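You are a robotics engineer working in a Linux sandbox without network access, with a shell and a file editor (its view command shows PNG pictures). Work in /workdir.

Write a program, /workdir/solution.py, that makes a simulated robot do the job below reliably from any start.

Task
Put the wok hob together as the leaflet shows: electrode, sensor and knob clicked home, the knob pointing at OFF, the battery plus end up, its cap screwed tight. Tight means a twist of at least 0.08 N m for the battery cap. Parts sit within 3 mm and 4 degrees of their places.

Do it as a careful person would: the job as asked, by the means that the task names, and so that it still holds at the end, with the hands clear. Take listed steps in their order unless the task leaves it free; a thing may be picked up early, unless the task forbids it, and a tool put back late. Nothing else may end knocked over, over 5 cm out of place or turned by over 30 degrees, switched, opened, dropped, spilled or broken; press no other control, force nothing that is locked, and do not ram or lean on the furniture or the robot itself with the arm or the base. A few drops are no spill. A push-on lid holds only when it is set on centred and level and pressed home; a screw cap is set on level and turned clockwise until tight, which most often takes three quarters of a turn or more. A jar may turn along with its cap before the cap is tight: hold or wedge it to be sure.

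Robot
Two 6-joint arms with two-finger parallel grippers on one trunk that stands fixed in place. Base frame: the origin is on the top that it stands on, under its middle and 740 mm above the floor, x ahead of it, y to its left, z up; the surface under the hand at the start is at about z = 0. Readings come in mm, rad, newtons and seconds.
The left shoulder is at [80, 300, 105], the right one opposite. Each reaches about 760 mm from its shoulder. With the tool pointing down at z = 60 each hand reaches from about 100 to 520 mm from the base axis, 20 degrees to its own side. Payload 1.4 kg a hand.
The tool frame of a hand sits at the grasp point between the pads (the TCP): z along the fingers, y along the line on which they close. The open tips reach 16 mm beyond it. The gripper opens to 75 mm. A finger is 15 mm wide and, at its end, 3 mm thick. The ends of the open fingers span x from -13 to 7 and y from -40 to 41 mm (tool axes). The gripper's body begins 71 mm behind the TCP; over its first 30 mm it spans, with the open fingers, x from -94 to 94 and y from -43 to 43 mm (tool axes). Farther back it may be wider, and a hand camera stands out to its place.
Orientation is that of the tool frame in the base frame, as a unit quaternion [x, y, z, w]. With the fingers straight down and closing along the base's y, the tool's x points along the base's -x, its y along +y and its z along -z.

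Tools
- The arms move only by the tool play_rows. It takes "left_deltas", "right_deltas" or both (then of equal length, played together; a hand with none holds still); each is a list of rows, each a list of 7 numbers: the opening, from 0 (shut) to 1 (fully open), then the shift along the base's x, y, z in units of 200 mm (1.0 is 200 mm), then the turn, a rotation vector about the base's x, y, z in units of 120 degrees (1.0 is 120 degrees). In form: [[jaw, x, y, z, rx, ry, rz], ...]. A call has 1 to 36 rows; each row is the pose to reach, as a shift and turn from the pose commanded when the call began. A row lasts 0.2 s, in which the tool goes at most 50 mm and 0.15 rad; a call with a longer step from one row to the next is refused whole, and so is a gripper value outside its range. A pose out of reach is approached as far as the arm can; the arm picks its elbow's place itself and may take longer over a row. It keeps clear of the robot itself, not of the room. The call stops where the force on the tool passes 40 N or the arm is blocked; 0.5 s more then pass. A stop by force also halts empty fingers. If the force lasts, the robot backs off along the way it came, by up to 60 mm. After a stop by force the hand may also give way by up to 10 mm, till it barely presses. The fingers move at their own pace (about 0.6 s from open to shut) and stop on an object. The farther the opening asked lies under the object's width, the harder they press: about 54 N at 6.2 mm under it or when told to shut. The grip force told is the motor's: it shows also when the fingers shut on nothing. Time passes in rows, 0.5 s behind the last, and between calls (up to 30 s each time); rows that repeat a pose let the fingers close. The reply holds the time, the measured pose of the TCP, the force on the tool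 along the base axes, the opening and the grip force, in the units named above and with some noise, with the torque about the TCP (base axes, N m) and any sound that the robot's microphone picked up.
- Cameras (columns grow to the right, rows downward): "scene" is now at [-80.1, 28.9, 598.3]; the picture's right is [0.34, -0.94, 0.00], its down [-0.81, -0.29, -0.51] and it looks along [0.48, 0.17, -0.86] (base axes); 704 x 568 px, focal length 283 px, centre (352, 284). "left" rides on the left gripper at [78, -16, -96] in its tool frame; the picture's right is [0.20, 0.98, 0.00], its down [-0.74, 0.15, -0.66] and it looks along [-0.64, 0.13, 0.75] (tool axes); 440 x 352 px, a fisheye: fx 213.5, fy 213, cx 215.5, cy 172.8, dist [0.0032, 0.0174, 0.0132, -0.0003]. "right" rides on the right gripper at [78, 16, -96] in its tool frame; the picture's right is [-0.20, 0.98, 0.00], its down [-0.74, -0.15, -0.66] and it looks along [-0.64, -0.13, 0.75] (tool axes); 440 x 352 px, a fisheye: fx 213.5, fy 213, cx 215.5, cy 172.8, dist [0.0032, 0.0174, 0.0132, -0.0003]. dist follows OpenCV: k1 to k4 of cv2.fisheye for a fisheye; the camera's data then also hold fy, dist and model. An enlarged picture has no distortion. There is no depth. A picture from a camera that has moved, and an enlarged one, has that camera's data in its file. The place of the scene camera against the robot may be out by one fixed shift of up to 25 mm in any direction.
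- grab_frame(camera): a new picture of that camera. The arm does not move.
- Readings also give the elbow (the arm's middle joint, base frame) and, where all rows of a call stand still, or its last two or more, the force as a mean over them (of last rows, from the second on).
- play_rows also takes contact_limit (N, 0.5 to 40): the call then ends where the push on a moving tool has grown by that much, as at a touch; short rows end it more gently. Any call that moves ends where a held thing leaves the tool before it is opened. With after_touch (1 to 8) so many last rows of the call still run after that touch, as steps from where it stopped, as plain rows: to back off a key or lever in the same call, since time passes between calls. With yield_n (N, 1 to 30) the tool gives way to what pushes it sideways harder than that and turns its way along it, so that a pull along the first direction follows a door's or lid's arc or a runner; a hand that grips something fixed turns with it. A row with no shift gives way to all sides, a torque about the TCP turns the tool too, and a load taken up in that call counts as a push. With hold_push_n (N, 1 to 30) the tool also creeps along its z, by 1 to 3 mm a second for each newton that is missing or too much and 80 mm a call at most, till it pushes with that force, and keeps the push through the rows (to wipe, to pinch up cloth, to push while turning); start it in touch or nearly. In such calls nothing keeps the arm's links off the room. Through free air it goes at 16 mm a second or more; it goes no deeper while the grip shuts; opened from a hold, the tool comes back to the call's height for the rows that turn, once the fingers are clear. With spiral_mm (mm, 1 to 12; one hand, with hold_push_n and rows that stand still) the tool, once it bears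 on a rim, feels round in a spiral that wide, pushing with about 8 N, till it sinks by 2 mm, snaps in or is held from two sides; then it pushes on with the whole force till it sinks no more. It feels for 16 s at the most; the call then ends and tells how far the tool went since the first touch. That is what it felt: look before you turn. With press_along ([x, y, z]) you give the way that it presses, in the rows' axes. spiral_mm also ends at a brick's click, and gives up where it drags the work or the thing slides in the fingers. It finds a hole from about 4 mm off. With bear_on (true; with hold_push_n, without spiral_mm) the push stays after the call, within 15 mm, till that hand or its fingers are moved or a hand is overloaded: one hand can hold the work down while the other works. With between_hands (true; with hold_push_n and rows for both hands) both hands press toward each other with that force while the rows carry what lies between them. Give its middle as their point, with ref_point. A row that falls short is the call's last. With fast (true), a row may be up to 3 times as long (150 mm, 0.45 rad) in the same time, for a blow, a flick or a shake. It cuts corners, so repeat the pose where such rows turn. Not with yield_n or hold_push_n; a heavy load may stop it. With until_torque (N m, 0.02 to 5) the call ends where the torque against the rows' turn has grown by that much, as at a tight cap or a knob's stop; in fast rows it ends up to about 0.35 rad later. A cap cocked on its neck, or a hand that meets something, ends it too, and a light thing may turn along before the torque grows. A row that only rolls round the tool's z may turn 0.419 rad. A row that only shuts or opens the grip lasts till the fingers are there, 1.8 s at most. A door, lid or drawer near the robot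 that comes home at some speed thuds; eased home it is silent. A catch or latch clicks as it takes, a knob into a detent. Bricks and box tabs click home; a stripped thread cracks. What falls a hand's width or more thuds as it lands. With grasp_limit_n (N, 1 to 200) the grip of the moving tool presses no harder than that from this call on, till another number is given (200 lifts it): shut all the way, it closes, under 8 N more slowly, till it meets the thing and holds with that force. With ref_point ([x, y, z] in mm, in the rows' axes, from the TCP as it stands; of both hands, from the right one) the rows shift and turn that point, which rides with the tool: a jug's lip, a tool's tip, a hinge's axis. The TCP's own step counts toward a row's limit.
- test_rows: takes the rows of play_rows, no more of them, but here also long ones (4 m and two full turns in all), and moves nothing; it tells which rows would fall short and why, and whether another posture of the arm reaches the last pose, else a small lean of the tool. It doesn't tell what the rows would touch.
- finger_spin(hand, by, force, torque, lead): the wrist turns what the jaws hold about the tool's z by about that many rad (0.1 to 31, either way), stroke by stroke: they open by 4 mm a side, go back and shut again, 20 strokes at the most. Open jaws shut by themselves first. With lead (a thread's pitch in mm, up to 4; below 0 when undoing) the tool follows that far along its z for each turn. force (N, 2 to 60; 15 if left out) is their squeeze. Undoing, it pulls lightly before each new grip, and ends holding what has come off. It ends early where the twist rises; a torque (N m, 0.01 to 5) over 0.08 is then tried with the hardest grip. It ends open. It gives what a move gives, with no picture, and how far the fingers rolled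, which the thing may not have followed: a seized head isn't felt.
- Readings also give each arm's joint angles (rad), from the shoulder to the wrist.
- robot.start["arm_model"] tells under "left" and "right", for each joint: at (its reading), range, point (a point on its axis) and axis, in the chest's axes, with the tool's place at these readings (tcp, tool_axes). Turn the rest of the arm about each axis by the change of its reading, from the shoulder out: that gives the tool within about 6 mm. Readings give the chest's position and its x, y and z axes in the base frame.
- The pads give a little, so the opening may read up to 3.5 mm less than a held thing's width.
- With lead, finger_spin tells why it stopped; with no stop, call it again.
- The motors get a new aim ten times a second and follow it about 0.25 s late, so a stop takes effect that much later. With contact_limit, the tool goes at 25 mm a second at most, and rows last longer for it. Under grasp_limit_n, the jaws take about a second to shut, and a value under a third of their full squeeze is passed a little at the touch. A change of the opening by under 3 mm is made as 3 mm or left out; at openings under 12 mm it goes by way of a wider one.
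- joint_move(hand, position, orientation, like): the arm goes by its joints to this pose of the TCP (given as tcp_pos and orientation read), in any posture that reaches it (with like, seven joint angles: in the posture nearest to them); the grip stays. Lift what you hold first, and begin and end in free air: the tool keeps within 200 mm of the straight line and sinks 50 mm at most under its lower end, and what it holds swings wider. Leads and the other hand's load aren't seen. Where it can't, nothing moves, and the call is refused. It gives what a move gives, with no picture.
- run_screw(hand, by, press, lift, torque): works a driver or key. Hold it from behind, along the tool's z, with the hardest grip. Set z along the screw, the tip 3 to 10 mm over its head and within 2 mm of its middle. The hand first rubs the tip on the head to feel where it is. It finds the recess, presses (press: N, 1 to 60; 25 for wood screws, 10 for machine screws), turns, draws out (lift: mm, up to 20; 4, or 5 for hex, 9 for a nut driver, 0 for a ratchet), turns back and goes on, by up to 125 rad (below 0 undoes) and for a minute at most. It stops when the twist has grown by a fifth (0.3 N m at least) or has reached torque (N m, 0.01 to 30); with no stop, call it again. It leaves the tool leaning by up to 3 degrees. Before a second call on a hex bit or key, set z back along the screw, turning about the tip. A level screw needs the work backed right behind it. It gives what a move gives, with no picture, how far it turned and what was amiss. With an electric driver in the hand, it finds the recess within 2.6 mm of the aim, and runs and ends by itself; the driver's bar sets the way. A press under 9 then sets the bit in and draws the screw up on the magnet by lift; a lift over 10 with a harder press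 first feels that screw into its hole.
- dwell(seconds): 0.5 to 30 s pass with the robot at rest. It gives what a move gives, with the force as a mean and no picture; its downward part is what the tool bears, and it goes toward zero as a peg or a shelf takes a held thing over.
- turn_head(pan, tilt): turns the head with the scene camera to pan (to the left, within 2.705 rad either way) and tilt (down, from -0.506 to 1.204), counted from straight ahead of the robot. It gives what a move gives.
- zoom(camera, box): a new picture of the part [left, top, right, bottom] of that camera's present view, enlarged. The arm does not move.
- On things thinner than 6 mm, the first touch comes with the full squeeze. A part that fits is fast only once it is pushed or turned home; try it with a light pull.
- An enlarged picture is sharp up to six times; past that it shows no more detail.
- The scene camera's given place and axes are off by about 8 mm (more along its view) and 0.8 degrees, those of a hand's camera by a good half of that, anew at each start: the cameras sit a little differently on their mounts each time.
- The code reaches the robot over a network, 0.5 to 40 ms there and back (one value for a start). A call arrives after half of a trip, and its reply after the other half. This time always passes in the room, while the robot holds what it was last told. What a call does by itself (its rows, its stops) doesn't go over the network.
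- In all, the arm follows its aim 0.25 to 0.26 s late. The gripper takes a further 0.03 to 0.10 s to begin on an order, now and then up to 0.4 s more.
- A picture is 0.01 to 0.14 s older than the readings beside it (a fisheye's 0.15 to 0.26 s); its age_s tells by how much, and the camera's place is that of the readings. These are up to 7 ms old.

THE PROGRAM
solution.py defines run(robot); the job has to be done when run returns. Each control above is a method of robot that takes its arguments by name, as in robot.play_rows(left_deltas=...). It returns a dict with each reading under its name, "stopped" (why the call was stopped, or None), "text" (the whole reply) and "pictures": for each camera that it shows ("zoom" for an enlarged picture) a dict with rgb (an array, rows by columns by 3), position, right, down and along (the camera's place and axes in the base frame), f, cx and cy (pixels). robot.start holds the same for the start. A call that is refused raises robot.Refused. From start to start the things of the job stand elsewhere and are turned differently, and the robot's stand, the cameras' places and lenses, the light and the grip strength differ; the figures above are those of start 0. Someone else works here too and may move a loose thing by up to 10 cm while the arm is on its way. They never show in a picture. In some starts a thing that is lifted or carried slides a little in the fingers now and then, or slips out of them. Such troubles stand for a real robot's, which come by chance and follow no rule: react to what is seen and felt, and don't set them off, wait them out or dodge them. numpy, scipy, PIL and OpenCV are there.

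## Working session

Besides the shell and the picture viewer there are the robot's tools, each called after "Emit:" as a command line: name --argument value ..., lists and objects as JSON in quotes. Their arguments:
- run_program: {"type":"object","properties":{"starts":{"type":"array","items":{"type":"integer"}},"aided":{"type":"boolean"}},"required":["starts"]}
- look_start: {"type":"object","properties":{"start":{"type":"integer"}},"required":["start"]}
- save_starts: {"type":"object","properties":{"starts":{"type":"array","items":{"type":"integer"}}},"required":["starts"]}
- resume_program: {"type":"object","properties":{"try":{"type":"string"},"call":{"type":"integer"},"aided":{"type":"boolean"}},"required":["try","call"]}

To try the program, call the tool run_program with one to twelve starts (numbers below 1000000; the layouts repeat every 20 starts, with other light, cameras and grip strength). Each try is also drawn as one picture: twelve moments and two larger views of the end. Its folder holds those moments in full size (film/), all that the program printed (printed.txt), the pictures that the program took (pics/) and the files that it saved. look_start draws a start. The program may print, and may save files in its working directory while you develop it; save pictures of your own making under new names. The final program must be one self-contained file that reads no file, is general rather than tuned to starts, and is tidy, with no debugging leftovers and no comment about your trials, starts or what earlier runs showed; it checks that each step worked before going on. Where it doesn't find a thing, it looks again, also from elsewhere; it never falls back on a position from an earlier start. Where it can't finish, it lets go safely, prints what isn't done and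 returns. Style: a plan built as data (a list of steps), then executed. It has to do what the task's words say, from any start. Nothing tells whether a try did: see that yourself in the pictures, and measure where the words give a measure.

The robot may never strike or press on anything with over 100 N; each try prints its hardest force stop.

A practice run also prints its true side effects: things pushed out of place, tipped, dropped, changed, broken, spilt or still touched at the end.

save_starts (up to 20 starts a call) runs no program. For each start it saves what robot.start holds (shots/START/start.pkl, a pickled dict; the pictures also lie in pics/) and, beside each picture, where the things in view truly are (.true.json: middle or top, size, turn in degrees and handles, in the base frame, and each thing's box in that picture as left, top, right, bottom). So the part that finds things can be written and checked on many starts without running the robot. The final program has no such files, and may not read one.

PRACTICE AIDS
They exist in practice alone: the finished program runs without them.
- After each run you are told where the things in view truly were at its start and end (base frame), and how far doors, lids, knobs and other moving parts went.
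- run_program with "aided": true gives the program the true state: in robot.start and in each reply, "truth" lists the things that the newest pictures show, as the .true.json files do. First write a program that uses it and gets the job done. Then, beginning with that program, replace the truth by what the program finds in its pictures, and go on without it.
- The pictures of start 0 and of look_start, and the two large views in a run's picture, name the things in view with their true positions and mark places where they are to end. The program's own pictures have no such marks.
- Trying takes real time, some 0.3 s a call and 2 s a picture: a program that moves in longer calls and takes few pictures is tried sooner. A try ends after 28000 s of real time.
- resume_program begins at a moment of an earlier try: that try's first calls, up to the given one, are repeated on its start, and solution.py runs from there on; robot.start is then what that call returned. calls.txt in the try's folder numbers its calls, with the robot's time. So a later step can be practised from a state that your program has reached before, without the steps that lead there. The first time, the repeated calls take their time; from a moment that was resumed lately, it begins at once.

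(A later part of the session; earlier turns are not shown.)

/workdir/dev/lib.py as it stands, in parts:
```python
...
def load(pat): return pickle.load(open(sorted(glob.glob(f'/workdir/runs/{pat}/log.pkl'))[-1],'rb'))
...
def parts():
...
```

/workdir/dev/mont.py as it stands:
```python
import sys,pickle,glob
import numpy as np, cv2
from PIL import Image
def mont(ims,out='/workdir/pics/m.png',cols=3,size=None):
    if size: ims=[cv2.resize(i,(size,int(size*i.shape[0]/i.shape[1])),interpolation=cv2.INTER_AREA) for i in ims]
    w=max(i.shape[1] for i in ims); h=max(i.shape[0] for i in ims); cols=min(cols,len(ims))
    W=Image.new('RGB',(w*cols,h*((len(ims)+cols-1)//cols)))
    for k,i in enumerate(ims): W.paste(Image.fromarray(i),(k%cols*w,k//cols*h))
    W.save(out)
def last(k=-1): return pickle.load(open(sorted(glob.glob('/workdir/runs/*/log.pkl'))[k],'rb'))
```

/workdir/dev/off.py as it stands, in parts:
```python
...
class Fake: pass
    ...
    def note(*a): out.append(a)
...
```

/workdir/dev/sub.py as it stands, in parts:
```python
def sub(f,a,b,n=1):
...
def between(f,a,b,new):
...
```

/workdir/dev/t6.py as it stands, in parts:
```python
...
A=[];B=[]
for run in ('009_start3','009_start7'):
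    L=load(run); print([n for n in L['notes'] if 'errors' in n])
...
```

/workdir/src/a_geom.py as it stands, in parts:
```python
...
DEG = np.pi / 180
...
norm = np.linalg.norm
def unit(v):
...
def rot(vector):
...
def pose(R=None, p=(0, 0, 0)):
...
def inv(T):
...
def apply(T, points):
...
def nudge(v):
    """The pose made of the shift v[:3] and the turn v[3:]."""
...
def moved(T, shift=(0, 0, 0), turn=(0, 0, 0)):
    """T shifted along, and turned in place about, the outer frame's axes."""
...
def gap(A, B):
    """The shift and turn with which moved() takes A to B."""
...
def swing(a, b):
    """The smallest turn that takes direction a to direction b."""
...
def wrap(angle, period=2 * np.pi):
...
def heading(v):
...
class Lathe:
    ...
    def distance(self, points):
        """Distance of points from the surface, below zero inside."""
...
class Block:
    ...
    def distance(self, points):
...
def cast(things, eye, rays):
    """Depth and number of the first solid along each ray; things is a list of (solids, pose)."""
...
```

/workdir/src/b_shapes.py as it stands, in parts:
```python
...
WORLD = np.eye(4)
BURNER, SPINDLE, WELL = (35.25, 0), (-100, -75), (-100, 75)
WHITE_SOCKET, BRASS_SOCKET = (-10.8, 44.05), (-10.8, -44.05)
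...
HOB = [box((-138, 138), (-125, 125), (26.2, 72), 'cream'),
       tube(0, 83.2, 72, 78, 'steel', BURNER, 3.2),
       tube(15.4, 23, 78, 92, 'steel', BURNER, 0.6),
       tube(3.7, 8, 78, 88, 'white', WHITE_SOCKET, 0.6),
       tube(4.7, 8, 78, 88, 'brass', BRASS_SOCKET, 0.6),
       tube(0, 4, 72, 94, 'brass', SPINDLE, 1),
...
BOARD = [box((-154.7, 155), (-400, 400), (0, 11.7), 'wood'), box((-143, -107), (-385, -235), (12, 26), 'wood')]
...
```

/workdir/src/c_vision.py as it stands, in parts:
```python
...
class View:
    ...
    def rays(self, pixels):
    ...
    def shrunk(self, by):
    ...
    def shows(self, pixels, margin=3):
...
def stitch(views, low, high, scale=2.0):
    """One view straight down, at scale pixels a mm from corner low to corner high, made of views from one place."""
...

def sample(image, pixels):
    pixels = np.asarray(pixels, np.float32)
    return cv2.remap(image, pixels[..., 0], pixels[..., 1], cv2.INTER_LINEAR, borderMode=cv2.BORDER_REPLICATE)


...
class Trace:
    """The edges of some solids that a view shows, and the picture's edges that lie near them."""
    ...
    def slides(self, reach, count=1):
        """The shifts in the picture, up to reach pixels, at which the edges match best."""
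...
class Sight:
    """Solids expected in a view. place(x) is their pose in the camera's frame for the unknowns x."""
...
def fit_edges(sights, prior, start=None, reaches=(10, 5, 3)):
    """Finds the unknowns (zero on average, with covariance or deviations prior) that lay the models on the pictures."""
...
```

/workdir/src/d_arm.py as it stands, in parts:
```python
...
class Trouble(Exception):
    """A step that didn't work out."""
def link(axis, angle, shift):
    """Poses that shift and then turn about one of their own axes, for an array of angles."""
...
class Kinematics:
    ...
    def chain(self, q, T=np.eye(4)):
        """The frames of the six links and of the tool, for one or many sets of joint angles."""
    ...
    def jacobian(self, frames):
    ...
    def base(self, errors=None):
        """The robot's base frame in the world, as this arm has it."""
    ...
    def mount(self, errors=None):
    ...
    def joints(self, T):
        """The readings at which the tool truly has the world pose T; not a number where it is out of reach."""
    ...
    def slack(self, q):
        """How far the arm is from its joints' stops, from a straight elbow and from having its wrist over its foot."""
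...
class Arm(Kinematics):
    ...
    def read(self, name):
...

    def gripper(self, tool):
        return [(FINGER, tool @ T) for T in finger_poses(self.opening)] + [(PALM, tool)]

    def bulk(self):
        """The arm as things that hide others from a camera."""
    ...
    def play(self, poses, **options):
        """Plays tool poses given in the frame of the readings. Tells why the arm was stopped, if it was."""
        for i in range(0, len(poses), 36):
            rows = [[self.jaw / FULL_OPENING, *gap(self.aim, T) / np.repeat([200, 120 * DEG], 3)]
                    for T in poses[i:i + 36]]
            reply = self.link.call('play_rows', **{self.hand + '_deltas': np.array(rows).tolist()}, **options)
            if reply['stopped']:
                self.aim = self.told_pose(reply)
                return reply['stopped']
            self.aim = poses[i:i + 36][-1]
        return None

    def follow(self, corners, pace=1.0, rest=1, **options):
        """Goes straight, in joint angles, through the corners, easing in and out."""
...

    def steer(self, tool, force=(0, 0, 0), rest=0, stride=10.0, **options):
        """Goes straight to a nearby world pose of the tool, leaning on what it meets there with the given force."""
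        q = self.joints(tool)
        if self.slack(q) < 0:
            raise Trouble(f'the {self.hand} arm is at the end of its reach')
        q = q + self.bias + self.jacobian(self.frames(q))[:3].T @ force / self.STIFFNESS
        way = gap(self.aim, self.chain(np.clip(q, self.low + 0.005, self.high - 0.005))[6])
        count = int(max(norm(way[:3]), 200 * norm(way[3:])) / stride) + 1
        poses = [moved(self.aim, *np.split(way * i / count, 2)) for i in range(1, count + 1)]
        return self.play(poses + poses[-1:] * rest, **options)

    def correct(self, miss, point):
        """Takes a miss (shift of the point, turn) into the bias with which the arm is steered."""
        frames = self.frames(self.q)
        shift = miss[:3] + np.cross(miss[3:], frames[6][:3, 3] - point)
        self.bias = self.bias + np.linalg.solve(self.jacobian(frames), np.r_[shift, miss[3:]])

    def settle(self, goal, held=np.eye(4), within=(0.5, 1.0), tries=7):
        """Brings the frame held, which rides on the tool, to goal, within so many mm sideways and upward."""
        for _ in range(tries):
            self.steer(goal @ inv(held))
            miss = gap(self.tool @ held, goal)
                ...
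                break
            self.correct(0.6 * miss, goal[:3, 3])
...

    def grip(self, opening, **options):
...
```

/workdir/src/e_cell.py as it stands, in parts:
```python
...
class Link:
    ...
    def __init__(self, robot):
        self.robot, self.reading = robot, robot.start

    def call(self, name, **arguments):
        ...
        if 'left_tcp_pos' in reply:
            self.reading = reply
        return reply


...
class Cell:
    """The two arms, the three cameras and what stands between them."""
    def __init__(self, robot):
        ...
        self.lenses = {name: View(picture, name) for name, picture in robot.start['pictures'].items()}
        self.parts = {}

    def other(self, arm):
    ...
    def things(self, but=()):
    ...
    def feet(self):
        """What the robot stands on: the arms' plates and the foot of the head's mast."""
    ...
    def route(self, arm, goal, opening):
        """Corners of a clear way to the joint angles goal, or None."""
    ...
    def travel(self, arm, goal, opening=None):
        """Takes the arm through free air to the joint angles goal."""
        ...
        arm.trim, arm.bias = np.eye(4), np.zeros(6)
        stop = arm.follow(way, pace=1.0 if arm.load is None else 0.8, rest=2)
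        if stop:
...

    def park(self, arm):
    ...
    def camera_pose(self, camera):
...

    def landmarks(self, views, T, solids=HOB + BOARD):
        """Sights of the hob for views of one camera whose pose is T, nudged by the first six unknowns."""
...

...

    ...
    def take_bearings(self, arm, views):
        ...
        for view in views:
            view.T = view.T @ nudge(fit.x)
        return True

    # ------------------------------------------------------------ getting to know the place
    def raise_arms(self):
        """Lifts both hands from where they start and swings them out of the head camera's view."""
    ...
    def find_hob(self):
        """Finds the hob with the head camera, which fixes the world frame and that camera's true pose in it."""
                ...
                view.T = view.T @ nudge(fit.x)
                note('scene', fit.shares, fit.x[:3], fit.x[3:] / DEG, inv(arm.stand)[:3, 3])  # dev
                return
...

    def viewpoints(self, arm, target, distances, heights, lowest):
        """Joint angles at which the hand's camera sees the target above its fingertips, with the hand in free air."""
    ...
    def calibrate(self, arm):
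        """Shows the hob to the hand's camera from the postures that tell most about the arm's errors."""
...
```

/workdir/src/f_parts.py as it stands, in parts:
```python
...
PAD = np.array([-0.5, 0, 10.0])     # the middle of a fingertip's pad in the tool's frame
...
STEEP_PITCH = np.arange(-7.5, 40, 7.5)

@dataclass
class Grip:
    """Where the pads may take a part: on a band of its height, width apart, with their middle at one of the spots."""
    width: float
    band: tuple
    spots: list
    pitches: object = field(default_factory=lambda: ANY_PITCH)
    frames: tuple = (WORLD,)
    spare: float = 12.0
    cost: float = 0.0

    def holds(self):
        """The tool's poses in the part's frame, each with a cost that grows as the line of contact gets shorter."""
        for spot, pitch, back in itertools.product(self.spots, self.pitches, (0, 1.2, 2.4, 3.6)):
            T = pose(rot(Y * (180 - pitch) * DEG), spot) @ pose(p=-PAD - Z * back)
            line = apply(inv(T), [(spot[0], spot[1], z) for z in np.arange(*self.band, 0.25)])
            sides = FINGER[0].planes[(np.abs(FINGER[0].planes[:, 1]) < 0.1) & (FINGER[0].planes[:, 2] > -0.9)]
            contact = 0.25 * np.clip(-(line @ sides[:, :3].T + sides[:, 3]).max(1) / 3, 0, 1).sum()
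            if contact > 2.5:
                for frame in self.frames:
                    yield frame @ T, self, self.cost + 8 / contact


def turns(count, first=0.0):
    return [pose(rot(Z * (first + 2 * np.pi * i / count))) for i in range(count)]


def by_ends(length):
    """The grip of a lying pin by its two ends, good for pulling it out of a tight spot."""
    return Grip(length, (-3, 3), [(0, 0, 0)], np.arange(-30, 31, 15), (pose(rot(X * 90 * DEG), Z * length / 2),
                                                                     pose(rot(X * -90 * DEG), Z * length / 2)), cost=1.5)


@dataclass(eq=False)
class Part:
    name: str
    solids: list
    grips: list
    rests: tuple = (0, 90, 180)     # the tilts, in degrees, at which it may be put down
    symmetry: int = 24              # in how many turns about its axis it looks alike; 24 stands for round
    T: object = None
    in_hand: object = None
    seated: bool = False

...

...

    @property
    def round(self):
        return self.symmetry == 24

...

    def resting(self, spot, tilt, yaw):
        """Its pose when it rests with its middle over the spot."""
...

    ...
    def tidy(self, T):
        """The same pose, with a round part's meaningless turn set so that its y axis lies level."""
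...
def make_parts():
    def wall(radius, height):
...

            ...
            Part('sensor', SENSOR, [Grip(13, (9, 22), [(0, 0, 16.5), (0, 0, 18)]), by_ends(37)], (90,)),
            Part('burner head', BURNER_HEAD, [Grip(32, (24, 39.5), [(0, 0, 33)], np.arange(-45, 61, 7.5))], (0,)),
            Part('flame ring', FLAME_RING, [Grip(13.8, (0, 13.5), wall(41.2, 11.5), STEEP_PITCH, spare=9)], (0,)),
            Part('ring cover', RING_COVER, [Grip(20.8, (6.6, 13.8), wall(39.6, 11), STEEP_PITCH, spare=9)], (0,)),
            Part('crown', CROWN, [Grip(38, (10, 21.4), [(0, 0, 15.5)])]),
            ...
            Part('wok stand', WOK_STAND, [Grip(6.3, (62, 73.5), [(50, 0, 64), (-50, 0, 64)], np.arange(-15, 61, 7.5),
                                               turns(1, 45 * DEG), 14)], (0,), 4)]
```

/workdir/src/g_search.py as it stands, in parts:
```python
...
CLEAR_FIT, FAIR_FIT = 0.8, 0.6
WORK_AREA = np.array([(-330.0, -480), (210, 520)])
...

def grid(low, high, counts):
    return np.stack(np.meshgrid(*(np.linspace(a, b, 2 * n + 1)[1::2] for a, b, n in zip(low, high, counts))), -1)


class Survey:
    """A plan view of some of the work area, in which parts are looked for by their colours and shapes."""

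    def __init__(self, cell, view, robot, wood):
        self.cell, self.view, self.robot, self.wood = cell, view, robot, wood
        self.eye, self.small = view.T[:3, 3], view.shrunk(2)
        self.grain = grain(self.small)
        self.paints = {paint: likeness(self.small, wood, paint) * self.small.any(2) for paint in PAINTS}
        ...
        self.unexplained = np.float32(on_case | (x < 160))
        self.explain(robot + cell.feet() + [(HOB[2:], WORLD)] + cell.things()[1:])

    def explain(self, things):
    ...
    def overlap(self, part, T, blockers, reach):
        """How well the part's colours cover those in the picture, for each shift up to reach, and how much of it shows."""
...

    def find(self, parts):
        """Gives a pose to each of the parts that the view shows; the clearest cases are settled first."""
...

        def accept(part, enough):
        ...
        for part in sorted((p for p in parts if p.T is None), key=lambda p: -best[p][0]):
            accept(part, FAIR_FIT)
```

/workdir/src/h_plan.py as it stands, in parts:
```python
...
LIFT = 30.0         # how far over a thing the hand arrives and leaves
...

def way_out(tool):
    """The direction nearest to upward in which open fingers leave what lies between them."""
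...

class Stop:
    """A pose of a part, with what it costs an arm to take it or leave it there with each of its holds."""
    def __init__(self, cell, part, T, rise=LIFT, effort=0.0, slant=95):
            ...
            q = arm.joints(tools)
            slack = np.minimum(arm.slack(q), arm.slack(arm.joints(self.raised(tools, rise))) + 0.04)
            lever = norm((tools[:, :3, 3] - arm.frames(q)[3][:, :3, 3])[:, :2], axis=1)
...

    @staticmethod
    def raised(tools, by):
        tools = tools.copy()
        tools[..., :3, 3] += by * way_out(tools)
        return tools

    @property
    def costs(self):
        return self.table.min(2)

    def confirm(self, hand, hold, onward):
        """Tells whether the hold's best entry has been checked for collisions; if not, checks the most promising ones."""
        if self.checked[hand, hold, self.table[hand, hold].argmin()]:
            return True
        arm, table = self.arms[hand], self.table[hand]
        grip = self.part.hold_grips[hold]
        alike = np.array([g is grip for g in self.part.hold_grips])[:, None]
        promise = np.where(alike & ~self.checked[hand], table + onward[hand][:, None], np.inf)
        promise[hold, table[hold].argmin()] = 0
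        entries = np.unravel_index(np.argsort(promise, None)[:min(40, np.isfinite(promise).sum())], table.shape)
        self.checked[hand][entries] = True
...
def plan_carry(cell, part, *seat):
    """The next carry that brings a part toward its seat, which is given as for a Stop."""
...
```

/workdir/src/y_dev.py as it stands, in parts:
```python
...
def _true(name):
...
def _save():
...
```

```bash
cd /workdir/dev; cat > t13.py <<'E'
from lib import *
class F: pass
for run in ('009_start3','009_start7'):
    L=load(run); r=F(); r.start=L['start']; c=Cell(r); seen=set()
    for i,d in enumerate(L['views']):
        if d['tag']=='held' and d['cam']!='scene' and 'fit' in d and (d['fit'][0],d['cam']) not in seen:
            n=d['fit'][0]; seen.add((n,d['cam'])); A=d['arms'][d['cam']]; a=c.arms[d['cam']]; p=parts()[n]
            H=inv(d['fitT']@inv(A['mount']))@d['fit'][1]; H0=A['load'][1]; pad=apply(inv(H0),PAD)
            rd=[x['r'] for x in L['calls'][:d['call']] if x['name']=='play_rows']
            print(run[-2:],n,d['cam'],'pad offset',apply(H,pad)-PAD,'rot',gap(H0,H)[3:]/DEG,'dFz %.1f'%(rd[-1][a.hand+'_force'][2]-rd[-2][a.hand+'_force'][2]))
    print([n[n.index('lifted'):].split('[')[-1] for n in L['notes'] if 'lifted' in n])
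E
python3 t13.py
```

```text
t3 electrode left pad offset [ 0.09  0.32 -0.86] rot [0.18 0.26 0.17] dFz -2.1
t3 sensor left pad offset [-0.16  0.34 -0.11] rot [0.15 0.08 0.55] dFz -0.7
t3 sensor right pad offset [-0.08  0.68 -0.92] rot [ 0.1   0.04 -0.27] dFz -0.6
t3 burner head left pad offset [-0.32  0.25 -1.39] rot [-0.5  -1.02  0.34] dFz -5.1
t3 flame ring right pad offset [-0.04  0.87 -1.38] rot [ 0.18 -0.07 -0.03] dFz -3.9
t3 flame ring left pad offset [-0.96  0.43 -0.02] rot [-0.32 -0.34  0.05] dFz -4.3
t3 ring cover left pad offset [ 1.21  0.37 -1.17] rot [-0.02 -0.02  0.01] dFz -4.7
t3 crown right pad offset [-0.61  0.73 -0.15] rot [-0.08 -0.07  0.08] dFz -1.8
t3 crown cover left pad offset [ 0.24  0.5  -0.3 ] rot [ 0.04 -0.05 -0.04] dFz -1.9
t3 collar left pad offset [0.01 0.23 0.76] rot [ 0.03 -0.28 -0.02] dFz -0.1
t3 battery left pad offset [-0.51  0.69  0.52] rot [-0.75 -0.11  0.45] dFz 0.3
t3 battery cap left pad offset [-1.83  0.51  1.84] rot [-0.04  2.81  0.02] dFz -2.5
t3 wok stand left pad offset [ 0.4   0.45 -0.4 ] rot [ 0.33 -0.55  0.71] dFz -8.0
[' 1.93 -3.53  9.62 -1.04 -0.47  0.06]', ' 0.01 -1.25  4.6  -0.36 -0.1  -0.04]', '-1.15 -0.99 -3.2  -0.18  0.06  0.13]', ' 3.4  -2.59 10.35 -1.19 -1.23  0.  ]', ' 4.02  0.13  9.64  0.34 -1.86 -0.01]', ' 0.46 -3.17  5.6  -1.01 -0.22  0.01]', ' 2.35 -6.45 12.67 -2.23 -1.22 -0.16]', ' 2.34  2.6   5.65  0.28 -0.45 -0.04]', ' 1.26 -2.91  5.92 -0.76 -0.57 -0.1 ]', ' 1.93 -1.51  1.32  0.13 -0.22 -0.26]', ' 0.85 -1.18  0.88 -0.14 -0.01  0.06]', ' 0.7   0.63  3.31  0.34 -0.34 -0.03]', '14.84  2.43 16.1   0.87 -4.38  0.32]']
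t7 electrode left pad offset [ 0.1  -0.23 -0.26] rot [0.15 0.07 0.14] dFz -2.2
t7 sensor right pad offset [ 0.2  -0.2  -0.57] rot [-0.22 -0.26  0.08] dFz -2.6
t7 burner head right pad offset [ 0.81 -0.05 -1.59] rot [ 0.67 -0.55 -0.36] dFz -4.3
t7 flame ring right pad offset [0.66 0.01 0.17] rot [-0.06 -0.04  0.07] dFz -3.8
t7 ring cover right pad offset [ 0.8  -0.02 -0.12] rot [ 0.25 -0.26 -0.11] dFz -2.8
t7 crown right pad offset [ 0.17 -0.19 -0.21] rot [-0.18  0.18  0.18] dFz -2.3
t7 collar left pad offset [-0.24 -0.24  0.8 ] rot [ 0.09 -0.09 -0.  ] dFz -1.6
t7 battery right pad offset [-1.2  -0.27  1.13] rot [ 0.06 -0.08 -0.02] dFz -2.6
t7 battery cap left pad offset [-0.7   0.19  0.85] rot [-0.34 -0.15  0.08] dFz -2.9
t7 wok stand left pad offset [-0.4   0.39  0.1 ] rot [-0.   -0.3   0.36] dFz -4.9
['-0.17 -1.88  7.42 -0.49 -0.1  -0.24]', ' 0.96  0.16  3.26  0.07 -0.24  0.06]', ' 4.47  1.1  12.18  0.68 -1.91  0.12]', ' 5.97 -0.09 13.68  0.08 -2.47 -0.41]', ' 6.67 -0.83  6.72 -0.09 -1.97  0.32]', ' 3.6   1.81  5.16  0.22 -1.16  0.02]', ' 1.77 -0.12  3.72 -0.02 -0.41 -0.02]', ' 0.2   0.68  2.    0.22 -0.   -0.09]', ' 0.55  0.3   3.51  0.41 -0.66  0.01]', '12.53 -1.2  15.1   0.01 -4.17 -0.4 ]']
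```

```bash
cd /workdir/dev; cat > p1.py <<'E'
from sub import *
# weights
sub('f_parts.py','''    T: object = None
''','''    weight: float = 0.3
    T: object = None
    last_seen: object = None
''')
sub('f_parts.py','np.arange(-45, 61, 7.5))], (0,))','np.arange(-45, 61, 7.5))], (0,),\n                 weight=1.7)')
sub('f_parts.py','wall(41.2, 11.5), STEEP_PITCH, spare=9)], (0,))','wall(41.2, 11.5), STEEP_PITCH, spare=9)], (0,),\n                 weight=1.8)')
sub('f_parts.py','wall(39.6, 11), STEEP_PITCH, spare=9)], (0,))','wall(39.6, 11), STEEP_PITCH, spare=9)], (0,),\n                 weight=1.5)')
sub('f_parts.py','14)], (0,), 4)]','14)], (0,), 4, weight=4.0)]')
between('d_arm.py','    def steer(self','    def correct','''    def give(self, q, force=(0, 0, 0)):
        """How far the soft joints have to be aimed past q to bear the load and to push with the force."""
        frames, wrench = self.frames(q), np.r_[force, 0, 0, 0]
        if self.load is not None:
            lever = frames[6][:3, :3] @ apply(self.load.in_hand, self.load.middle)
            wrench = wrench + self.load.weight * np.r_[Z, np.cross(lever, Z)]
        return self.jacobian(frames).T @ wrench / self.STIFFNESS

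    def steer(self, tool, force=(0, 0, 0), rest=0, stride=10.0):
        """Goes straight to a nearby world pose of the tool, leaning on what it meets there with the given force."""
        q = self.joints(tool)
        if self.slack(q) < -0.01:
            raise Trouble(f'the {self.hand} arm is at the end of its reach')
        q = np.clip(q + self.bias + self.give(q, force), self.low + 0.005, self.high - 0.005)
        way = gap(self.aim, self.chain(q)[6])
        count = int(max(norm(way[:3]), 200 * norm(way[3:])) / stride) + 1
        poses = [moved(self.aim, *np.split(way * i / count, 2)) for i in range(1, count + 1)]
        return self.play(poses + poses[-1:] * rest)

''')
between('d_arm.py','    def settle(self','    def grip','''    def settle(self, goal, held=np.eye(4), within=(0.5, 1.0), tries=8):
        """Brings the frame held, which rides on the tool, to goal, within so many mm sideways and upward.

        Tells what is left of the miss. It doesn't go on pushing against something that is in the way."""
        misses = []
        for _ in range(tries):
            self.steer(goal @ inv(held))
            miss = gap(self.tool @ held, goal)
            if norm(miss[:2]) < within[0] and abs(miss[2]) < within[1] and norm(miss[3:]) < DEG:
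                break
            misses.append(miss[:3])
            if len(misses) > 2 and norm(sum(misses[-3:])) > 12 and norm(misses[-1]) > 0.75 * norm(misses[-3]):
                break
            self.correct(0.6 * miss * min(1, 10 / norm(miss[:3])), goal[:3, 3])
        note('settle', _ + 1, miss[:3], miss[3:] / DEG)  # dev
        return miss[:3]

''')
sub('e_cell.py','''        stop = arm.follow(way, pace''','''        stop = arm.follow([q + arm.give(q) for q in way], pace''')
sub('e_cell.py','''        self.robot, self.reading = robot, robot.start
''','''        self.robot, self.reading, self.heard = robot, robot.start, ''
''')
sub('e_cell.py','''            self.reading = reply
''','''            self.reading = reply
        self.heard += ' '.join(line for line in reply['text'].splitlines() if 'heard' in line)
''')
sub('e_cell.py','''        self.parts = {}
''','''        self.parts = {part.name: part for part in make_parts()}
        self.wood = {name: np.zeros((0, 3)) for name in self.lenses}
''')
sub('e_cell.py','''    def landmarks(self''','''    def sample_wood(self, views):
        """Notes the colour of the board, against which a camera's other colours are judged."""
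        for view in views:
            pixels = grid((0, 0), view.size, (30, 30)).reshape(-1, 2)
            on_board = cast([(BOARD + HOB, WORLD)] + view.robot, view.T[:3, 3], view.rays(pixels))[1] == 0
            colours = sample(view.smooth, pixels[None])[0][on_board & view.shows(pixels)]
            self.wood[view.camera] = np.vstack([self.wood[view.camera], colours])

    def landmarks(self''')
sub('e_cell.py','''            view.T = view.T @ nudge(fit.x)
        return True''','''            view.T = view.T @ nudge(fit.x)
        self.sample_wood(views)
        return True''')
sub('e_cell.py','''                note('scene',''','''                self.sample_wood(v for v in views if v)
                note('scene',''')
sub('e_cell.py',"note('scene', fit.shares","note('scene', np.array(fit.shares)")
between('g_search.py','def grid(','class Survey','')
sub('c_vision.py','def sample(image','''def grid(low, high, counts):
    """The middles of so many equal cells between two corners."""
    return np.stack(np.meshgrid(*(np.linspace(a, b, 2 * n + 1)[1::2] for a, b, n in zip(low, high, counts))), -1)


def sample(image''')
between('g_search.py','    def __init__(self, cell, view','        self.grain =','''    def __init__(self, cell, camera, around=None, radius=0, tile=200):
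        low, high = WORK_AREA if around is None else np.clip([around[:2] - radius, around[:2] + radius], *WORK_AREA)
        high = np.maximum(high, low + 40)
        middles = grid(low, high, np.ceil((high - low) / tile).astype(int)).reshape(-1, 2)
        views = [cell.look(camera, (*middle, 12), 0.62 * tile) for middle in middles]
        views = [view for view in views if view] or [cell.look(camera, apply(cell.camera_pose(camera), 100 * Z), 100)]
        self.view = view = stitch(views, low, high)
        self.cell, self.robot, wood = cell, views[0].robot, np.median(cell.wood[camera], 0)
        self.eye, self.small = view.T[:3, 3], view.shrunk(2)
''')
sub('g_search.py','self.explain(robot +','self.explain(self.robot +')
s=open('/workdir/src/g_search.py').read().rstrip('\n')+'''

    def misses(self, part):
        """Whether the place where the part was is in plain view and the part isn't there."""
        colour, seen = self.overlap(part, part.T, self.cell.things([part]) + self.robot, 2)
        return seen > 0.9 and colour.max() < 0.45


def lookouts(cell, near):
    """Brings the hands' cameras over the work area, first where the head camera doesn't see, and surveys from there."""
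    points = np.insert(grid((-300, -410), (150, 450), (18, 34)).reshape(-1, 2), 2, 14, axis=1)
    eye, parked = cell.lenses['scene'].T[:3, 3], [thing for arm in cell.arms.values() for thing in arm.bulk()]
    points = points[distance(cell.things() + parked + cell.feet(), points + 20 * Z, 20) > 12]
    hidden = cast(cell.things() + parked, eye, unit(points - eye))[0] < norm(points - eye, axis=1)
    urge = (hidden * np.where(points[:, 0] < -130, 1, 0.3) + 0.01) * (1 + 5 * sum(norm(points - p, axis=1) < 130 for p in near))
    close = norm(points[:, None] - points, axis=2) < 85
    while urge.any():
        group = close[np.argmax(close @ urge)]
        target, urge[group] = np.average(points[group], 0, urge[group]), 0
        for arm in sorted(cell.arms.values(), key=lambda a: norm(apply(a.base(), a.foot) - target)):
            cell.park(cell.other(arm))
            options = cell.viewpoints(arm, target, (240, 290), (55, 70, 85), 110)
            eyes = (arm.frames(options)[6] @ arm.mount())[:, :3, 3]
            costs = norm(options - arm.q, axis=1) / 10 - unit(eyes - target)[:, 2]
            q = next((q for q in options[np.argsort(costs)[:3]] if cell.route(arm, q, arm.opening)), None)
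            if q is not None:
                cell.travel(arm, q)
                yield Survey(cell, arm.hand, target, 125, 125)
                break


def search(cell, parts, patience=99):
    """Looks for parts: near where they were, then everywhere with the arms away, then from so many lookouts."""
    near = [part.last_seen for part in parts if part.last_seen is not None]

    def surveys():
        for spot in near:
            yield Survey(cell, 'scene', spot, 190)
        for arm in cell.arms.values():
            cell.park(arm)
        yield Survey(cell, 'scene')
        yield from itertools.islice(lookouts(cell, near), patience)

    for number, survey in enumerate(surveys()):
        survey.find(parts, FAIR_FIT if number >= len(near) else CLEAR_FIT)
        if all(part.T is not None for part in parts):
            return


def review(cell):
    """Makes sure that the loose parts still lie where they were seen, and finds those that don't."""
    survey = Survey(cell, 'scene', tile=540)
    gone = [p for p in cell.parts.values() if p.T is not None and not p.seated and survey.misses(p)]
    for part in gone:
        note('GONE', part.name, part.centre, _true(part.name))  # dev
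        part.lose()
    if gone:
        search(cell, gone, 3)


'''
open('/workdir/src/g_search.py','w').write(s)
sub('g_search.py','def find(self, parts):','def find(self, parts, least):')
sub('g_search.py','accept(part, FAIR_FIT)','accept(part, least)')
sub('f_parts.py','''    def resting(self''','''    def lose(self):
        self.last_seen, self.T, self.seated = self.centre, None, False

    def resting(self''')
between('g_look.py','@dataclass',None,'''@dataclass
class Finding:
    """Where a part is, how well the pictures bear that out, and the cameras' poses that go with it."""
    T: np.ndarray
    share: float
    cameras: dict


def measure(cell, part, views, T, doubt, reach=3.0):
    """Fits a part, about T give or take doubt (mm, degrees), together with the cameras, to the views."""
    names = sorted({view.camera for view in views})
    prior = block_diag(np.diag((np.array(doubt) * np.repeat([1, DEG], 3)) ** 2), *map(cell.camera_doubt, names))
    about = pose(p=apply(T, part.middle))
    fixed = cell.things([p for p in cell.parts.values() if p is part or not p.seated])
    loose = cell.things([p for p in cell.parts.values() if p is part or p.seated])[1:]

    def at(x):
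        return about @ nudge(x) @ inv(about) @ T

    def eye(view, x):
        return view.T @ nudge(x[6 + 6 * names.index(view.camera):])

    def sight(view, solids, where, weight):
        def blockers(x):
            C = inv(eye(view, x))
            return [(s, C @ P) for s, P in fixed + loose + [(part.solids, at(x))] if s is not solids] + [
                (s, inv(view.T) @ P) for s, P in view.robot]

        return Sight(view, solids, lambda x: inv(eye(view, x)) @ where(x), blockers, weight,
                     view.focal[0] / norm(about[:3, 3] - view.T[:3, 3]))

    sights = [sight(view, part.solids, at, 1.0) for view in views]
    sights += [sight(view, solids, lambda x, P=P: P, 0.5) for view in views for solids, P in fixed]
    fit = fit_edges(sights, prior, reaches=np.geomspace(reach, 0.3, 3 + int(np.log2(reach))))
    counts = fit.counts[:len(views)]
    found = Finding(at(fit.x), np.dot(fit.shares[:len(views)], counts) / (sum(counts) + 8),
                    {view.camera: eye(view, fit.x) for view in views})
    note('measure', part.name, [v.id for v in views], found.share, np.array(fit.shares[:len(views)]), counts, 'x', fit.x[:3], fit.x[3:6] / DEG, 'cam', fit.x[6:9], 'hob', np.array(fit.shares[len(views)::len(fixed)]))  # dev
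    for v in views:  # dev
        if found.share > _LOG['views'][v.id].get('share', -1): _LOG['views'][v.id].update(share=found.share, fitT=found.cameras[v.camera], fit=(part.name, found.T))  # dev
    return found


SURE_SHARE, LEAST_SHARE = 0.72, 0.5


def observe(cell, arm, part, guesses, doubt, also=()):
    """Measures a part with the hand's and the head's camera, beginning with each guess till one fits; None if none does.

    The pictures take in the points also. The arm is told how far its camera turned out to be from where it was read."""
    points = np.vstack([apply(guesses[0], part.hull), *also])
    views = [view for view in (cell.look(arm.hand, points, 8), cell.look('scene', points, 15)) if view]

    def starts():
        yield from guesses
        for T, view in itertools.product(guesses, views):
            C, middle = inv(view.T), apply(T, part.middle)
            trace = Trace(view, part.solids, C @ T, [(s, C @ P) for s, P in view.robot + cell.things([part])])
            far = norm(middle - view.T[:3, 3])
            for shift in trace.slides(9 * view.focal[0] / far) if len(trace.at) > 30 else ():
                shift = view.T[:3, 3] + far * view.rays(view.pixels(middle) + shift) - middle
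                if norm(shift) > 0.7:
                    yield moved(T, shift)

    best = Finding(None, 0.0, {})
    for T in starts() if views else ():
        best = max(best, measure(cell, part, views, T, doubt), key=lambda found: found.share)
        if best.share > SURE_SHARE:
            break
    if best.share < LEAST_SHARE:
        return None
    if arm.hand in best.cameras:
        arm.trim = best.cameras[arm.hand] @ inv(cell.camera_pose(arm.hand)) @ arm.trim
    return best.T


''')
E
python3 p1.py
cat > ../src/i_work.py <<'E'
# ---------------------------------------------------------------- taking a part and putting it in

@dataclass
class Step:
    """One line of the leaflet: a part and its seat."""
    part: str
    place: tuple            # the seat's x and y on the hob
    height: float           # of the part's foot when it is home
    depth: float            # how far it slides from its first touch till it is home
    rise: float             # how far over its seat it is brought in
    on: str = None          # the part that it sits on, if not on the hob itself
    fixing: str = 'rests'   # or 'drops', 'clicks', 'screws'


def offset(part, T, seat):
    """How far a part at T is from a seat: sideways, upward, in tilt and in turn (mm and degrees)."""
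    shift = apply(T, part.middle) - apply(seat, part.middle)
    turn = 0 if part.round else wrap(heading(T[:3, 0]) - heading(seat[:3, 0]), 2 * np.pi / part.symmetry)
    return np.array([norm(shift[:2]), shift[2], norm(swing(T[:3, 2], seat[:3, 2])) / DEG, turn / DEG])


def is_home(part, T, seat):
    return (np.abs(offset(part, T, seat)) < (2.0, 2.0, 3.0, 3.0)).all()


class Handling:
    """One carry of a part, from taking hold of it to letting go."""

    def __init__(self, cell, part, carry):
        self.cell, self.part, self.carry, self.arm = cell, part, carry, carry.arm
        self.opening = carry.grip.width + carry.grip.spare

    @property
    def felt(self):
        """The held part's pose by the arm's readings."""
        return self.arm.tool @ self.part.in_hand

    def take(self):
        """Comes down over the part, looks at it and shuts the fingers on it."""
        cell, arm, part, hold = self.cell, self.arm, self.part, self.carry.hold
        part.T = self.carry.source
        cell.park(cell.other(arm))
        cell.travel(arm, arm.joints(raised(part.T @ hold, LIFT)), self.opening)
        lean = 1 if abs(part.T[2, 2]) > 0.999 else 4
        for height in (14, 0) if self.carry.grip.spare < 8 else (0,):
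            cell.tag = 'pre'  # dev
            T = observe(cell, arm, part, [part.T], (1.5, 1.5, 0.2 + 0.3 * lean, lean, lean, 3))
            if T is None or norm(apply(T, part.middle) - part.centre) > 6:
                part.lose()
                raise Trouble(f'the {part.name} is not where it was')
            part.T, tool = T, T @ hold
            note('true', _true(part.name), part.centre)  # dev
            arm.settle(raised(tool, 14), within=(0.7, 2))
        miss = arm.settle(tool, within=(0.6, 0.8))
        if norm(miss) > 2.5:
            raise Trouble(f'the fingers do not get down around the {part.name}')
        arm.grip(0)
        part.in_hand = inv(arm.tool) @ part.T
        part.in_hand = squared(part, part.in_hand)
        arm.load = part
        note('grip', arm.opening, arm.read('grasp_force'), arm.read('force'))  # dev
        self.check_grip()

    def check_grip(self):
        if not -4.5 < self.arm.opening - self.carry.grip.width < 2.5:
            raise Trouble(f'the {self.part.name} is not between the pads')

    def lift(self):
        self.arm.steer(raised(self.arm.tool, LIFT + 4), rest=2)
        self.watch()

    def watch(self, *also):
        """Measures how the part lies in the hand."""
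        self.check_grip()
        self.cell.tag = 'held'  # dev
        tool = self.arm.tool @ pose(p=PAD)
        guesses = [tool @ pose(rot(Y * swivel * DEG)) @ inv(tool) @ self.felt for swivel in (0, -10, 10, -22, 22)]
        T = observe(self.cell, self.arm, self.part, guesses, (2, 2, 2, 4, 4, 4), also)
        if T is None:
            raise Trouble(f'the {self.part.name} is not seen in the hand')
        self.part.T, self.part.in_hand = T, inv(self.arm.tool) @ T
        note('true', _true(self.part.name), self.part.centre, np.arccos(T[2, 2]) / DEG)  # dev

    def facing(self, target):
        """The target, for a round part turned as the part is now."""
        if not self.part.round:
            return target
        return pose(rot(swing(self.felt[:3, 2], target[:3, 2])) @ self.felt[:3, :3], target[:3, 3])

    def bring(self, rise, hover):
        """Carries the part over its target and lines it up there by eye, hover mm above it."""
        arm, part, target = self.arm, self.part, self.carry.target
        self.cell.travel(arm, arm.joints(moved(target, Z * rise) @ self.carry.hold))
        self.check_grip()
        arm.settle(moved(target, Z * max(hover + 6, rise - 14)) @ self.carry.hold, within=(2, 3))
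        for look in range(4):
            self.watch(apply(target, part.hull))
            target = self.facing(target)
            if look and norm(gap(self.felt, target)[:2]) < 0.55:
                break
            arm.settle(moved(target, Z * hover), part.in_hand, (0.3, 1.5) if self.carry.final else (2, 2))
            if not self.carry.final:
                break
        return target

    def lower(self, target, mouth):
        """Lets the part sink toward the target till something bears it; tells how far over the target that is."""
        goal = moved(target, Z * gap(target, self.felt)[2])
        while True:
            height = gap(target, self.felt)[2]
            goal = moved(goal, -Z * (1.5 if height > mouth - 3 else 3))
            self.arm.steer(goal @ inv(self.part.in_hand))
            miss = gap(self.felt, goal)
            note('  h', gap(target, goal)[2], gap(target, self.felt)[2], miss[:2], miss[3:] / DEG, self.arm.read('force'))  # dev
            if miss[2] < -5 or height < -6:
                return gap(target, self.felt)[2]
            self.arm.correct(miss * [0.5, 0.5, 0, 0.25, 0.25, 0.25], goal[:3, 3])

    def push(self, target, force):
        """Bears down on the part where it is; tells how far over the target it then is."""
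        here = moved(target, Z * (gap(target, self.felt)[2] - 1.5))
        self.arm.steer(here @ inv(self.part.in_hand), -force * Z, rest=2)
        note('  F', force, gap(target, self.felt) * [1, 1, 1, 57, 57, 57], self.arm.read('force'), self.arm.read('ft_torque'))  # dev
        return gap(target, self.felt)[2] + 0.25 * force

    def insert(self, step):
        """Slides the part into its seat, lining it up anew whenever it lands on the rim."""
        target = self.bring(step.rise, step.depth + 3)
        self.cell.link.heard = ''
        for attempt in range(5):
            height = self.lower(target, step.depth)
            for force in (3, 6):
                if height > step.depth - 3:
                    height = self.push(target, force)
            if height < step.depth - 3:
                break
            self.watch(apply(target, self.part.hull))
            astray = gap(self.felt, target)
            note('STALL', astray[:3])  # dev
            if -astray[2] < step.depth - 3:
                break
            self.arm.settle(moved(target, Z * (step.depth + 3)), self.part.in_hand, (0.3, 1.5))
        else:
            raise Trouble(f'the {self.part.name} does not go into its seat')
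        for force in (2, 4, 6, 8, 8):
            if height > 1.0:
                height = self.push(target, force)
        return target

    def click(self, target):
        for force in range(9, 37, 3):
            if any(sound in self.cell.link.heard for sound in ('snap', 'click')):
                break
            self.push(target, force)
        return any(sound in self.cell.link.heard for sound in ('snap', 'click'))

    def release(self):
        """Takes the push off the part, opens the fingers and leaves upward."""
        arm, part = self.arm, self.part
        arm.steer(arm.tool, -Z * (1 + part.weight))
        part.T, tool, arm.load = self.felt, arm.tool, None
        arm.steer(tool)
        arm.grip(self.opening)
        arm.steer(raised(tool, LIFT + 4), rest=1)


E
cat > p1.py <<'E'
from sub import *
between('h_plan.py','    @staticmethod\n    def raised','    @property\n    def costs','')
between('h_plan.py','def way_out','class Stop','''def raised(tools, by):
    """Tool poses drawn back the way, nearest to upward, in which open fingers leave what lies between them."""
    tools = tools.copy()
    tools[..., :3, 3] += by * unit(Z - tools[..., 2:3, 1] * tools[..., :3, 1])
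    return tools


def squared(part, in_hand):
    """The part's pose in the hand once the pads have centred it and turned it square to themselves."""
    hold = inv(in_hand)
    regular = part.spins[:, None] @ np.array([h for h, *_ in part.regular_holds])
    nearest = regular.reshape(-1, 4, 4)[norm((regular - hold)[..., :3, :] * [20, 40, 20, 1], axis=(-1, -2)).argmin()]
    across = nearest[:3, 1] if abs(nearest[2, 1]) > 0.5 else unit(hold[:3, 1] * [1, 1, 0])
    pad = apply(hold, PAD)
    pad += across * (across @ (apply(nearest, PAD) - pad))
    return inv(pose(rot(swing(hold[:3, 1], across)) @ hold[:3, :3], pad) @ pose(p=-PAD))


''')
s=open('/workdir/src/h_plan.py').read().replace('self.raised(','raised('); open('/workdir/src/h_plan.py','w').write(s)
E
python3 p1.py
cat > e10.py <<'E'
PLAN = [Step('electrode', WHITE_SOCKET, 79, 9, 29, fixing='clicks'),
        Step('sensor', BRASS_SOCKET, 79, 9, 29, fixing='clicks'),
        Step('burner head', BURNER, 80, 12, 34),
        Step('flame ring', BURNER, 98, 5, 42, on='burner head'),
        Step('ring cover', BURNER, 105.5, 7, 35, on='flame ring'),
        Step('crown', BURNER, 110, 10, 30, on='burner head'),
        Step('crown cover', BURNER, 125, 7, 27, on='crown'),
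        Step('collar', SPINDLE, 72, 22, 42),
        Step('battery', WELL, 42, 41, 60),
        Step('knob', SPINDLE, 81, 13, 33, fixing='clicks'),
        Step('battery cap', WELL, 72, 11, 42, fixing='screws'),
        Step('wok stand', BURNER, 72, 6, 88)]
def run(robot):
    c=Cell(robot)
    try:
        c.raise_arms(); c.find_hob()
        for a in c.arms.values(): c.calibrate(a); c.park(a)
        search(c,list(c.parts.values()),4)
        for s in PLAN[7:11]:
            p=c.parts[s.part]; seat=pose(p=(*s.place,s.height))
            for _ in range(4):
                review(c)
                if p.T is None: search(c,[p])
                k=plan_carry(c,p,moved(seat,Z*(2 if s.part=='battery' else 0)),s.rise,.5*(s.fixing=='clicks'),2 if s.fixing=='screws' else 95); h=Handling(c,p,k)
                try: h.take()
                except Trouble as x: note('TROUBLE',x); continue
                h.lift()
                if not k.final: h.lower(h.bring(LIFT,5),99)
                elif s.fixing=='screws':
                    t=h.bring(s.rise,s.depth+3); note('HOVER'); _LOG['hover']=len(_LOG['calls']); h.lower(t,s.depth); h.watch(); note('cap',gap(t,h.felt)*[1,1,1,57,57,57]); h.push(t,4); h.watch(); note('cap',gap(t,h.felt)*[1,1,1,57,57,57]); _LOG['state']=dict(arms={n:{k:v for k,v in vars(a).items() if k in('errors','spread','stand','trim','bias','aim','jaw','told_mount')} for n,a in c.arms.items()},parts={n:(p.T,p.in_hand,p.seated) for n,p in c.parts.items()},scene=c.lenses['scene'].T,hand=k.arm.hand,wood=c.wood); return
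                else:
                    t=h.insert(s)
                    if s.fixing=='clicks': note('CLICK',h.click(t))
                h.release(); c.tag='put'; T=observe(c,k.arm,p,[k.target,p.T],(1.5,1.5,1.5,3,3,3))
                p.T=p.tidy(T); p.seated=k.final; note('PUT',p.name,offset(p,T,k.target),_true(p.name))
                if k.final: break
    finally: _save()
E
./mk.sh e10.py
```

```text
(no output)
```

Emit:
run_program --starts '[11,10]' --aided true

```text
start 11: the program ran to its end; ended at 406 s after 422 calls; force stops 0; side effects: hob cell cap is still touched; picture: runs/012_start11/film.png
truly, at the start (base frame, mm): burner head middle [464.0, 25.0, 32.0], turned -90.0 degrees; flame ring middle [464.0, -108.0, 19.0], turned -90.0 degrees; ring cover middle [323.0, -92.0, 19.0], turned -18.0 degrees; inner flame crown middle [371.0, 21.0, 23.0], turned 141.0 degrees; inner flame cover middle [158.0, -62.0, 8.0], turned 108.0 degrees; wok stand middle [420.0, 485.0, 49.0], turned -90.0 degrees; knob collar middle [317.0, 635.0, 14.0], turned 33.0 degrees; hob battery middle [175.0, -148.0, 25.0], turned -69.0 degrees; spark electrode middle [206.0, 58.0, 6.0], turned 159.0 degrees; flame sensor middle [203.0, -115.0, 10.0], turned -164.0 degrees; battery cap middle [197.0, 529.0, 13.0], turned -67.0 degrees; orange t-shirt middle [368.0, -278.0, 36.0], its own corners (two of the hem, then the upper outer ends) [[372.0, -357.0, 5.0], [364.0, -285.0, 5.0], [466.0, -229.0, 5.0], [291.0, -333.0, 5.0]], the middle of its top edge [391.0, -194.0, 9.0], 21% lying open; wok hob case middle [372.0, 230.0, 53.0], turned -90.0 degrees; washing basket middle [377.0, -281.0, 40.0], turned 0.0 degrees; wok hob work board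 middle [372.0, 230.0, 13.0], turned -90.0 degrees; gas rail leaflet middle [641.0, 465.0, 133.0], turned -90.0 degrees
truly, at the end (base frame, mm): burner head middle [464.0, 25.0, 32.0], turned -90.0 degrees; flame ring middle [464.0, -108.0, 19.0], turned -90.0 degrees; ring cover middle [323.0, -92.0, 19.0], turned -18.0 degrees; inner flame crown middle [371.0, 21.0, 23.0], turned 141.0 degrees; inner flame cover middle [158.0, -62.0, 8.0], turned 108.0 degrees; wok stand middle [420.0, 485.0, 49.0], turned -90.0 degrees; knob collar middle [272.0, 155.0, 77.0], turned -96.0 degrees; hob battery middle [272.0, 305.0, 67.0], turned 30.0 degrees; spark electrode middle [206.0, 58.0, 6.0], turned 159.0 degrees; flame sensor middle [202.0, -115.0, 10.0], turned -157.0 degrees; hob knob middle [272.0, 155.0, 95.0], turned -90.0 degrees; battery cap middle [273.0, 305.0, 96.0], turned -83.0 degrees; wok hob case middle [372.0, 230.0, 53.0], turned -90.0 degrees; wok hob work board middle [372.0, 230.0, 13.0], turned -90.0 degrees; orange t-shirt middle [368.0, -278.0, 36.0], its own corners (two of the hem, then the upper outer ends) [[372.0, -357.0, 5.0], [364.0, -285.0, 5.0], [466.0, -229.0, 5.0], [291.0, -333.0, 5.0]], the middle of its top edge [391.0, -194.0, 9.0], 21% lying open; washing basket middle [377.0, -281.0, 40.0], turned 0.0 degrees

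start 10: the program ran to its end; ended at 295 s after 300 calls; force stops 0; side effects: hob cell cap is still touched; picture: runs/012_start10/film.png
truly, at the start (base frame, mm): burner head middle [464.0, -175.0, 32.0], turned -90.0 degrees; flame ring middle [464.0, -308.0, 19.0], turned -90.0 degrees; ring cover middle [321.0, -286.0, 19.0], turned -6.0 degrees; inner flame crown middle [204.0, -127.0, 12.0], turned -180.0 degrees; inner flame cover middle [167.0, -335.0, 8.0], turned -3.0 degrees; wok stand middle [420.0, 285.0, 49.0], turned -90.0 degrees; knob collar middle [280.0, 316.0, 17.0], turned -17.0 degrees; hob battery middle [247.0, -335.0, 37.0], turned -90.0 degrees; spark electrode middle [278.0, -159.0, 18.0], turned -116.0 degrees; flame sensor middle [183.0, -234.0, 7.0], turned -166.0 degrees; hob knob middle [204.0, 187.0, 20.0], turned -88.0 degrees; battery cap middle [252.0, 458.0, 13.0], turned -50.0 degrees; orange t-shirt middle [368.0, -478.0, 36.0], its own corners (two of the hem, then the upper outer ends) [[372.0, -557.0, 5.0], [364.0, -485.0, 5.0], [466.0, -429.0, 5.0], [291.0, -533.0, 5.0]], the middle of its top edge [391.0, -394.0, 9.0], 21% lying open; washing basket middle [377.0, -481.0, 40.0], turned 0.0 degrees; gas rail leaflet middle [641.0, 265.0, 133.0], turned -90.0 degrees; wok hob case middle [372.0, 30.0, 53.0], turned -90.0 degrees
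truly, at the end (base frame, mm): burner head middle [464.0, -175.0, 32.0], turned -90.0 degrees; flame ring middle [464.0, -308.0, 19.0], turned -90.0 degrees; ring cover middle [321.0, -286.0, 19.0], turned -6.0 degrees; inner flame crown middle [204.0, -127.0, 12.0], turned -180.0 degrees; inner flame cover middle [167.0, -335.0, 8.0], turned -3.0 degrees; wok stand middle [420.0, 285.0, 49.0], turned -90.0 degrees; knob collar middle [272.0, -45.0, 77.0], turned -97.0 degrees; hob battery middle [272.0, 104.0, 67.0], turned 9.0 degrees; spark electrode middle [278.0, -159.0, 18.0], turned -116.0 degrees; flame sensor middle [183.0, -234.0, 7.0], turned -166.0 degrees; hob knob middle [272.0, -45.0, 95.0], turned -90.0 degrees; battery cap middle [272.0, 105.0, 89.0], turned -16.0 degrees; wok hob case middle [372.0, 30.0, 53.0], turned -90.0 degrees; wok hob work board middle [372.0, 30.0, 13.0], turned -90.0 degrees; orange t-shirt middle [368.0, -478.0, 36.0], its own corners (two of the hem, then the upper outer ends) [[372.0, -557.0, 5.0], [364.0, -485.0, 5.0], [466.0, -429.0, 5.0], [291.0, -533.0, 5.0]], the middle of its top edge [391.0, -394.0, 9.0], 21% lying open; washing basket middle [377.0, -481.0, 40.0], turned 0.0 degrees
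```

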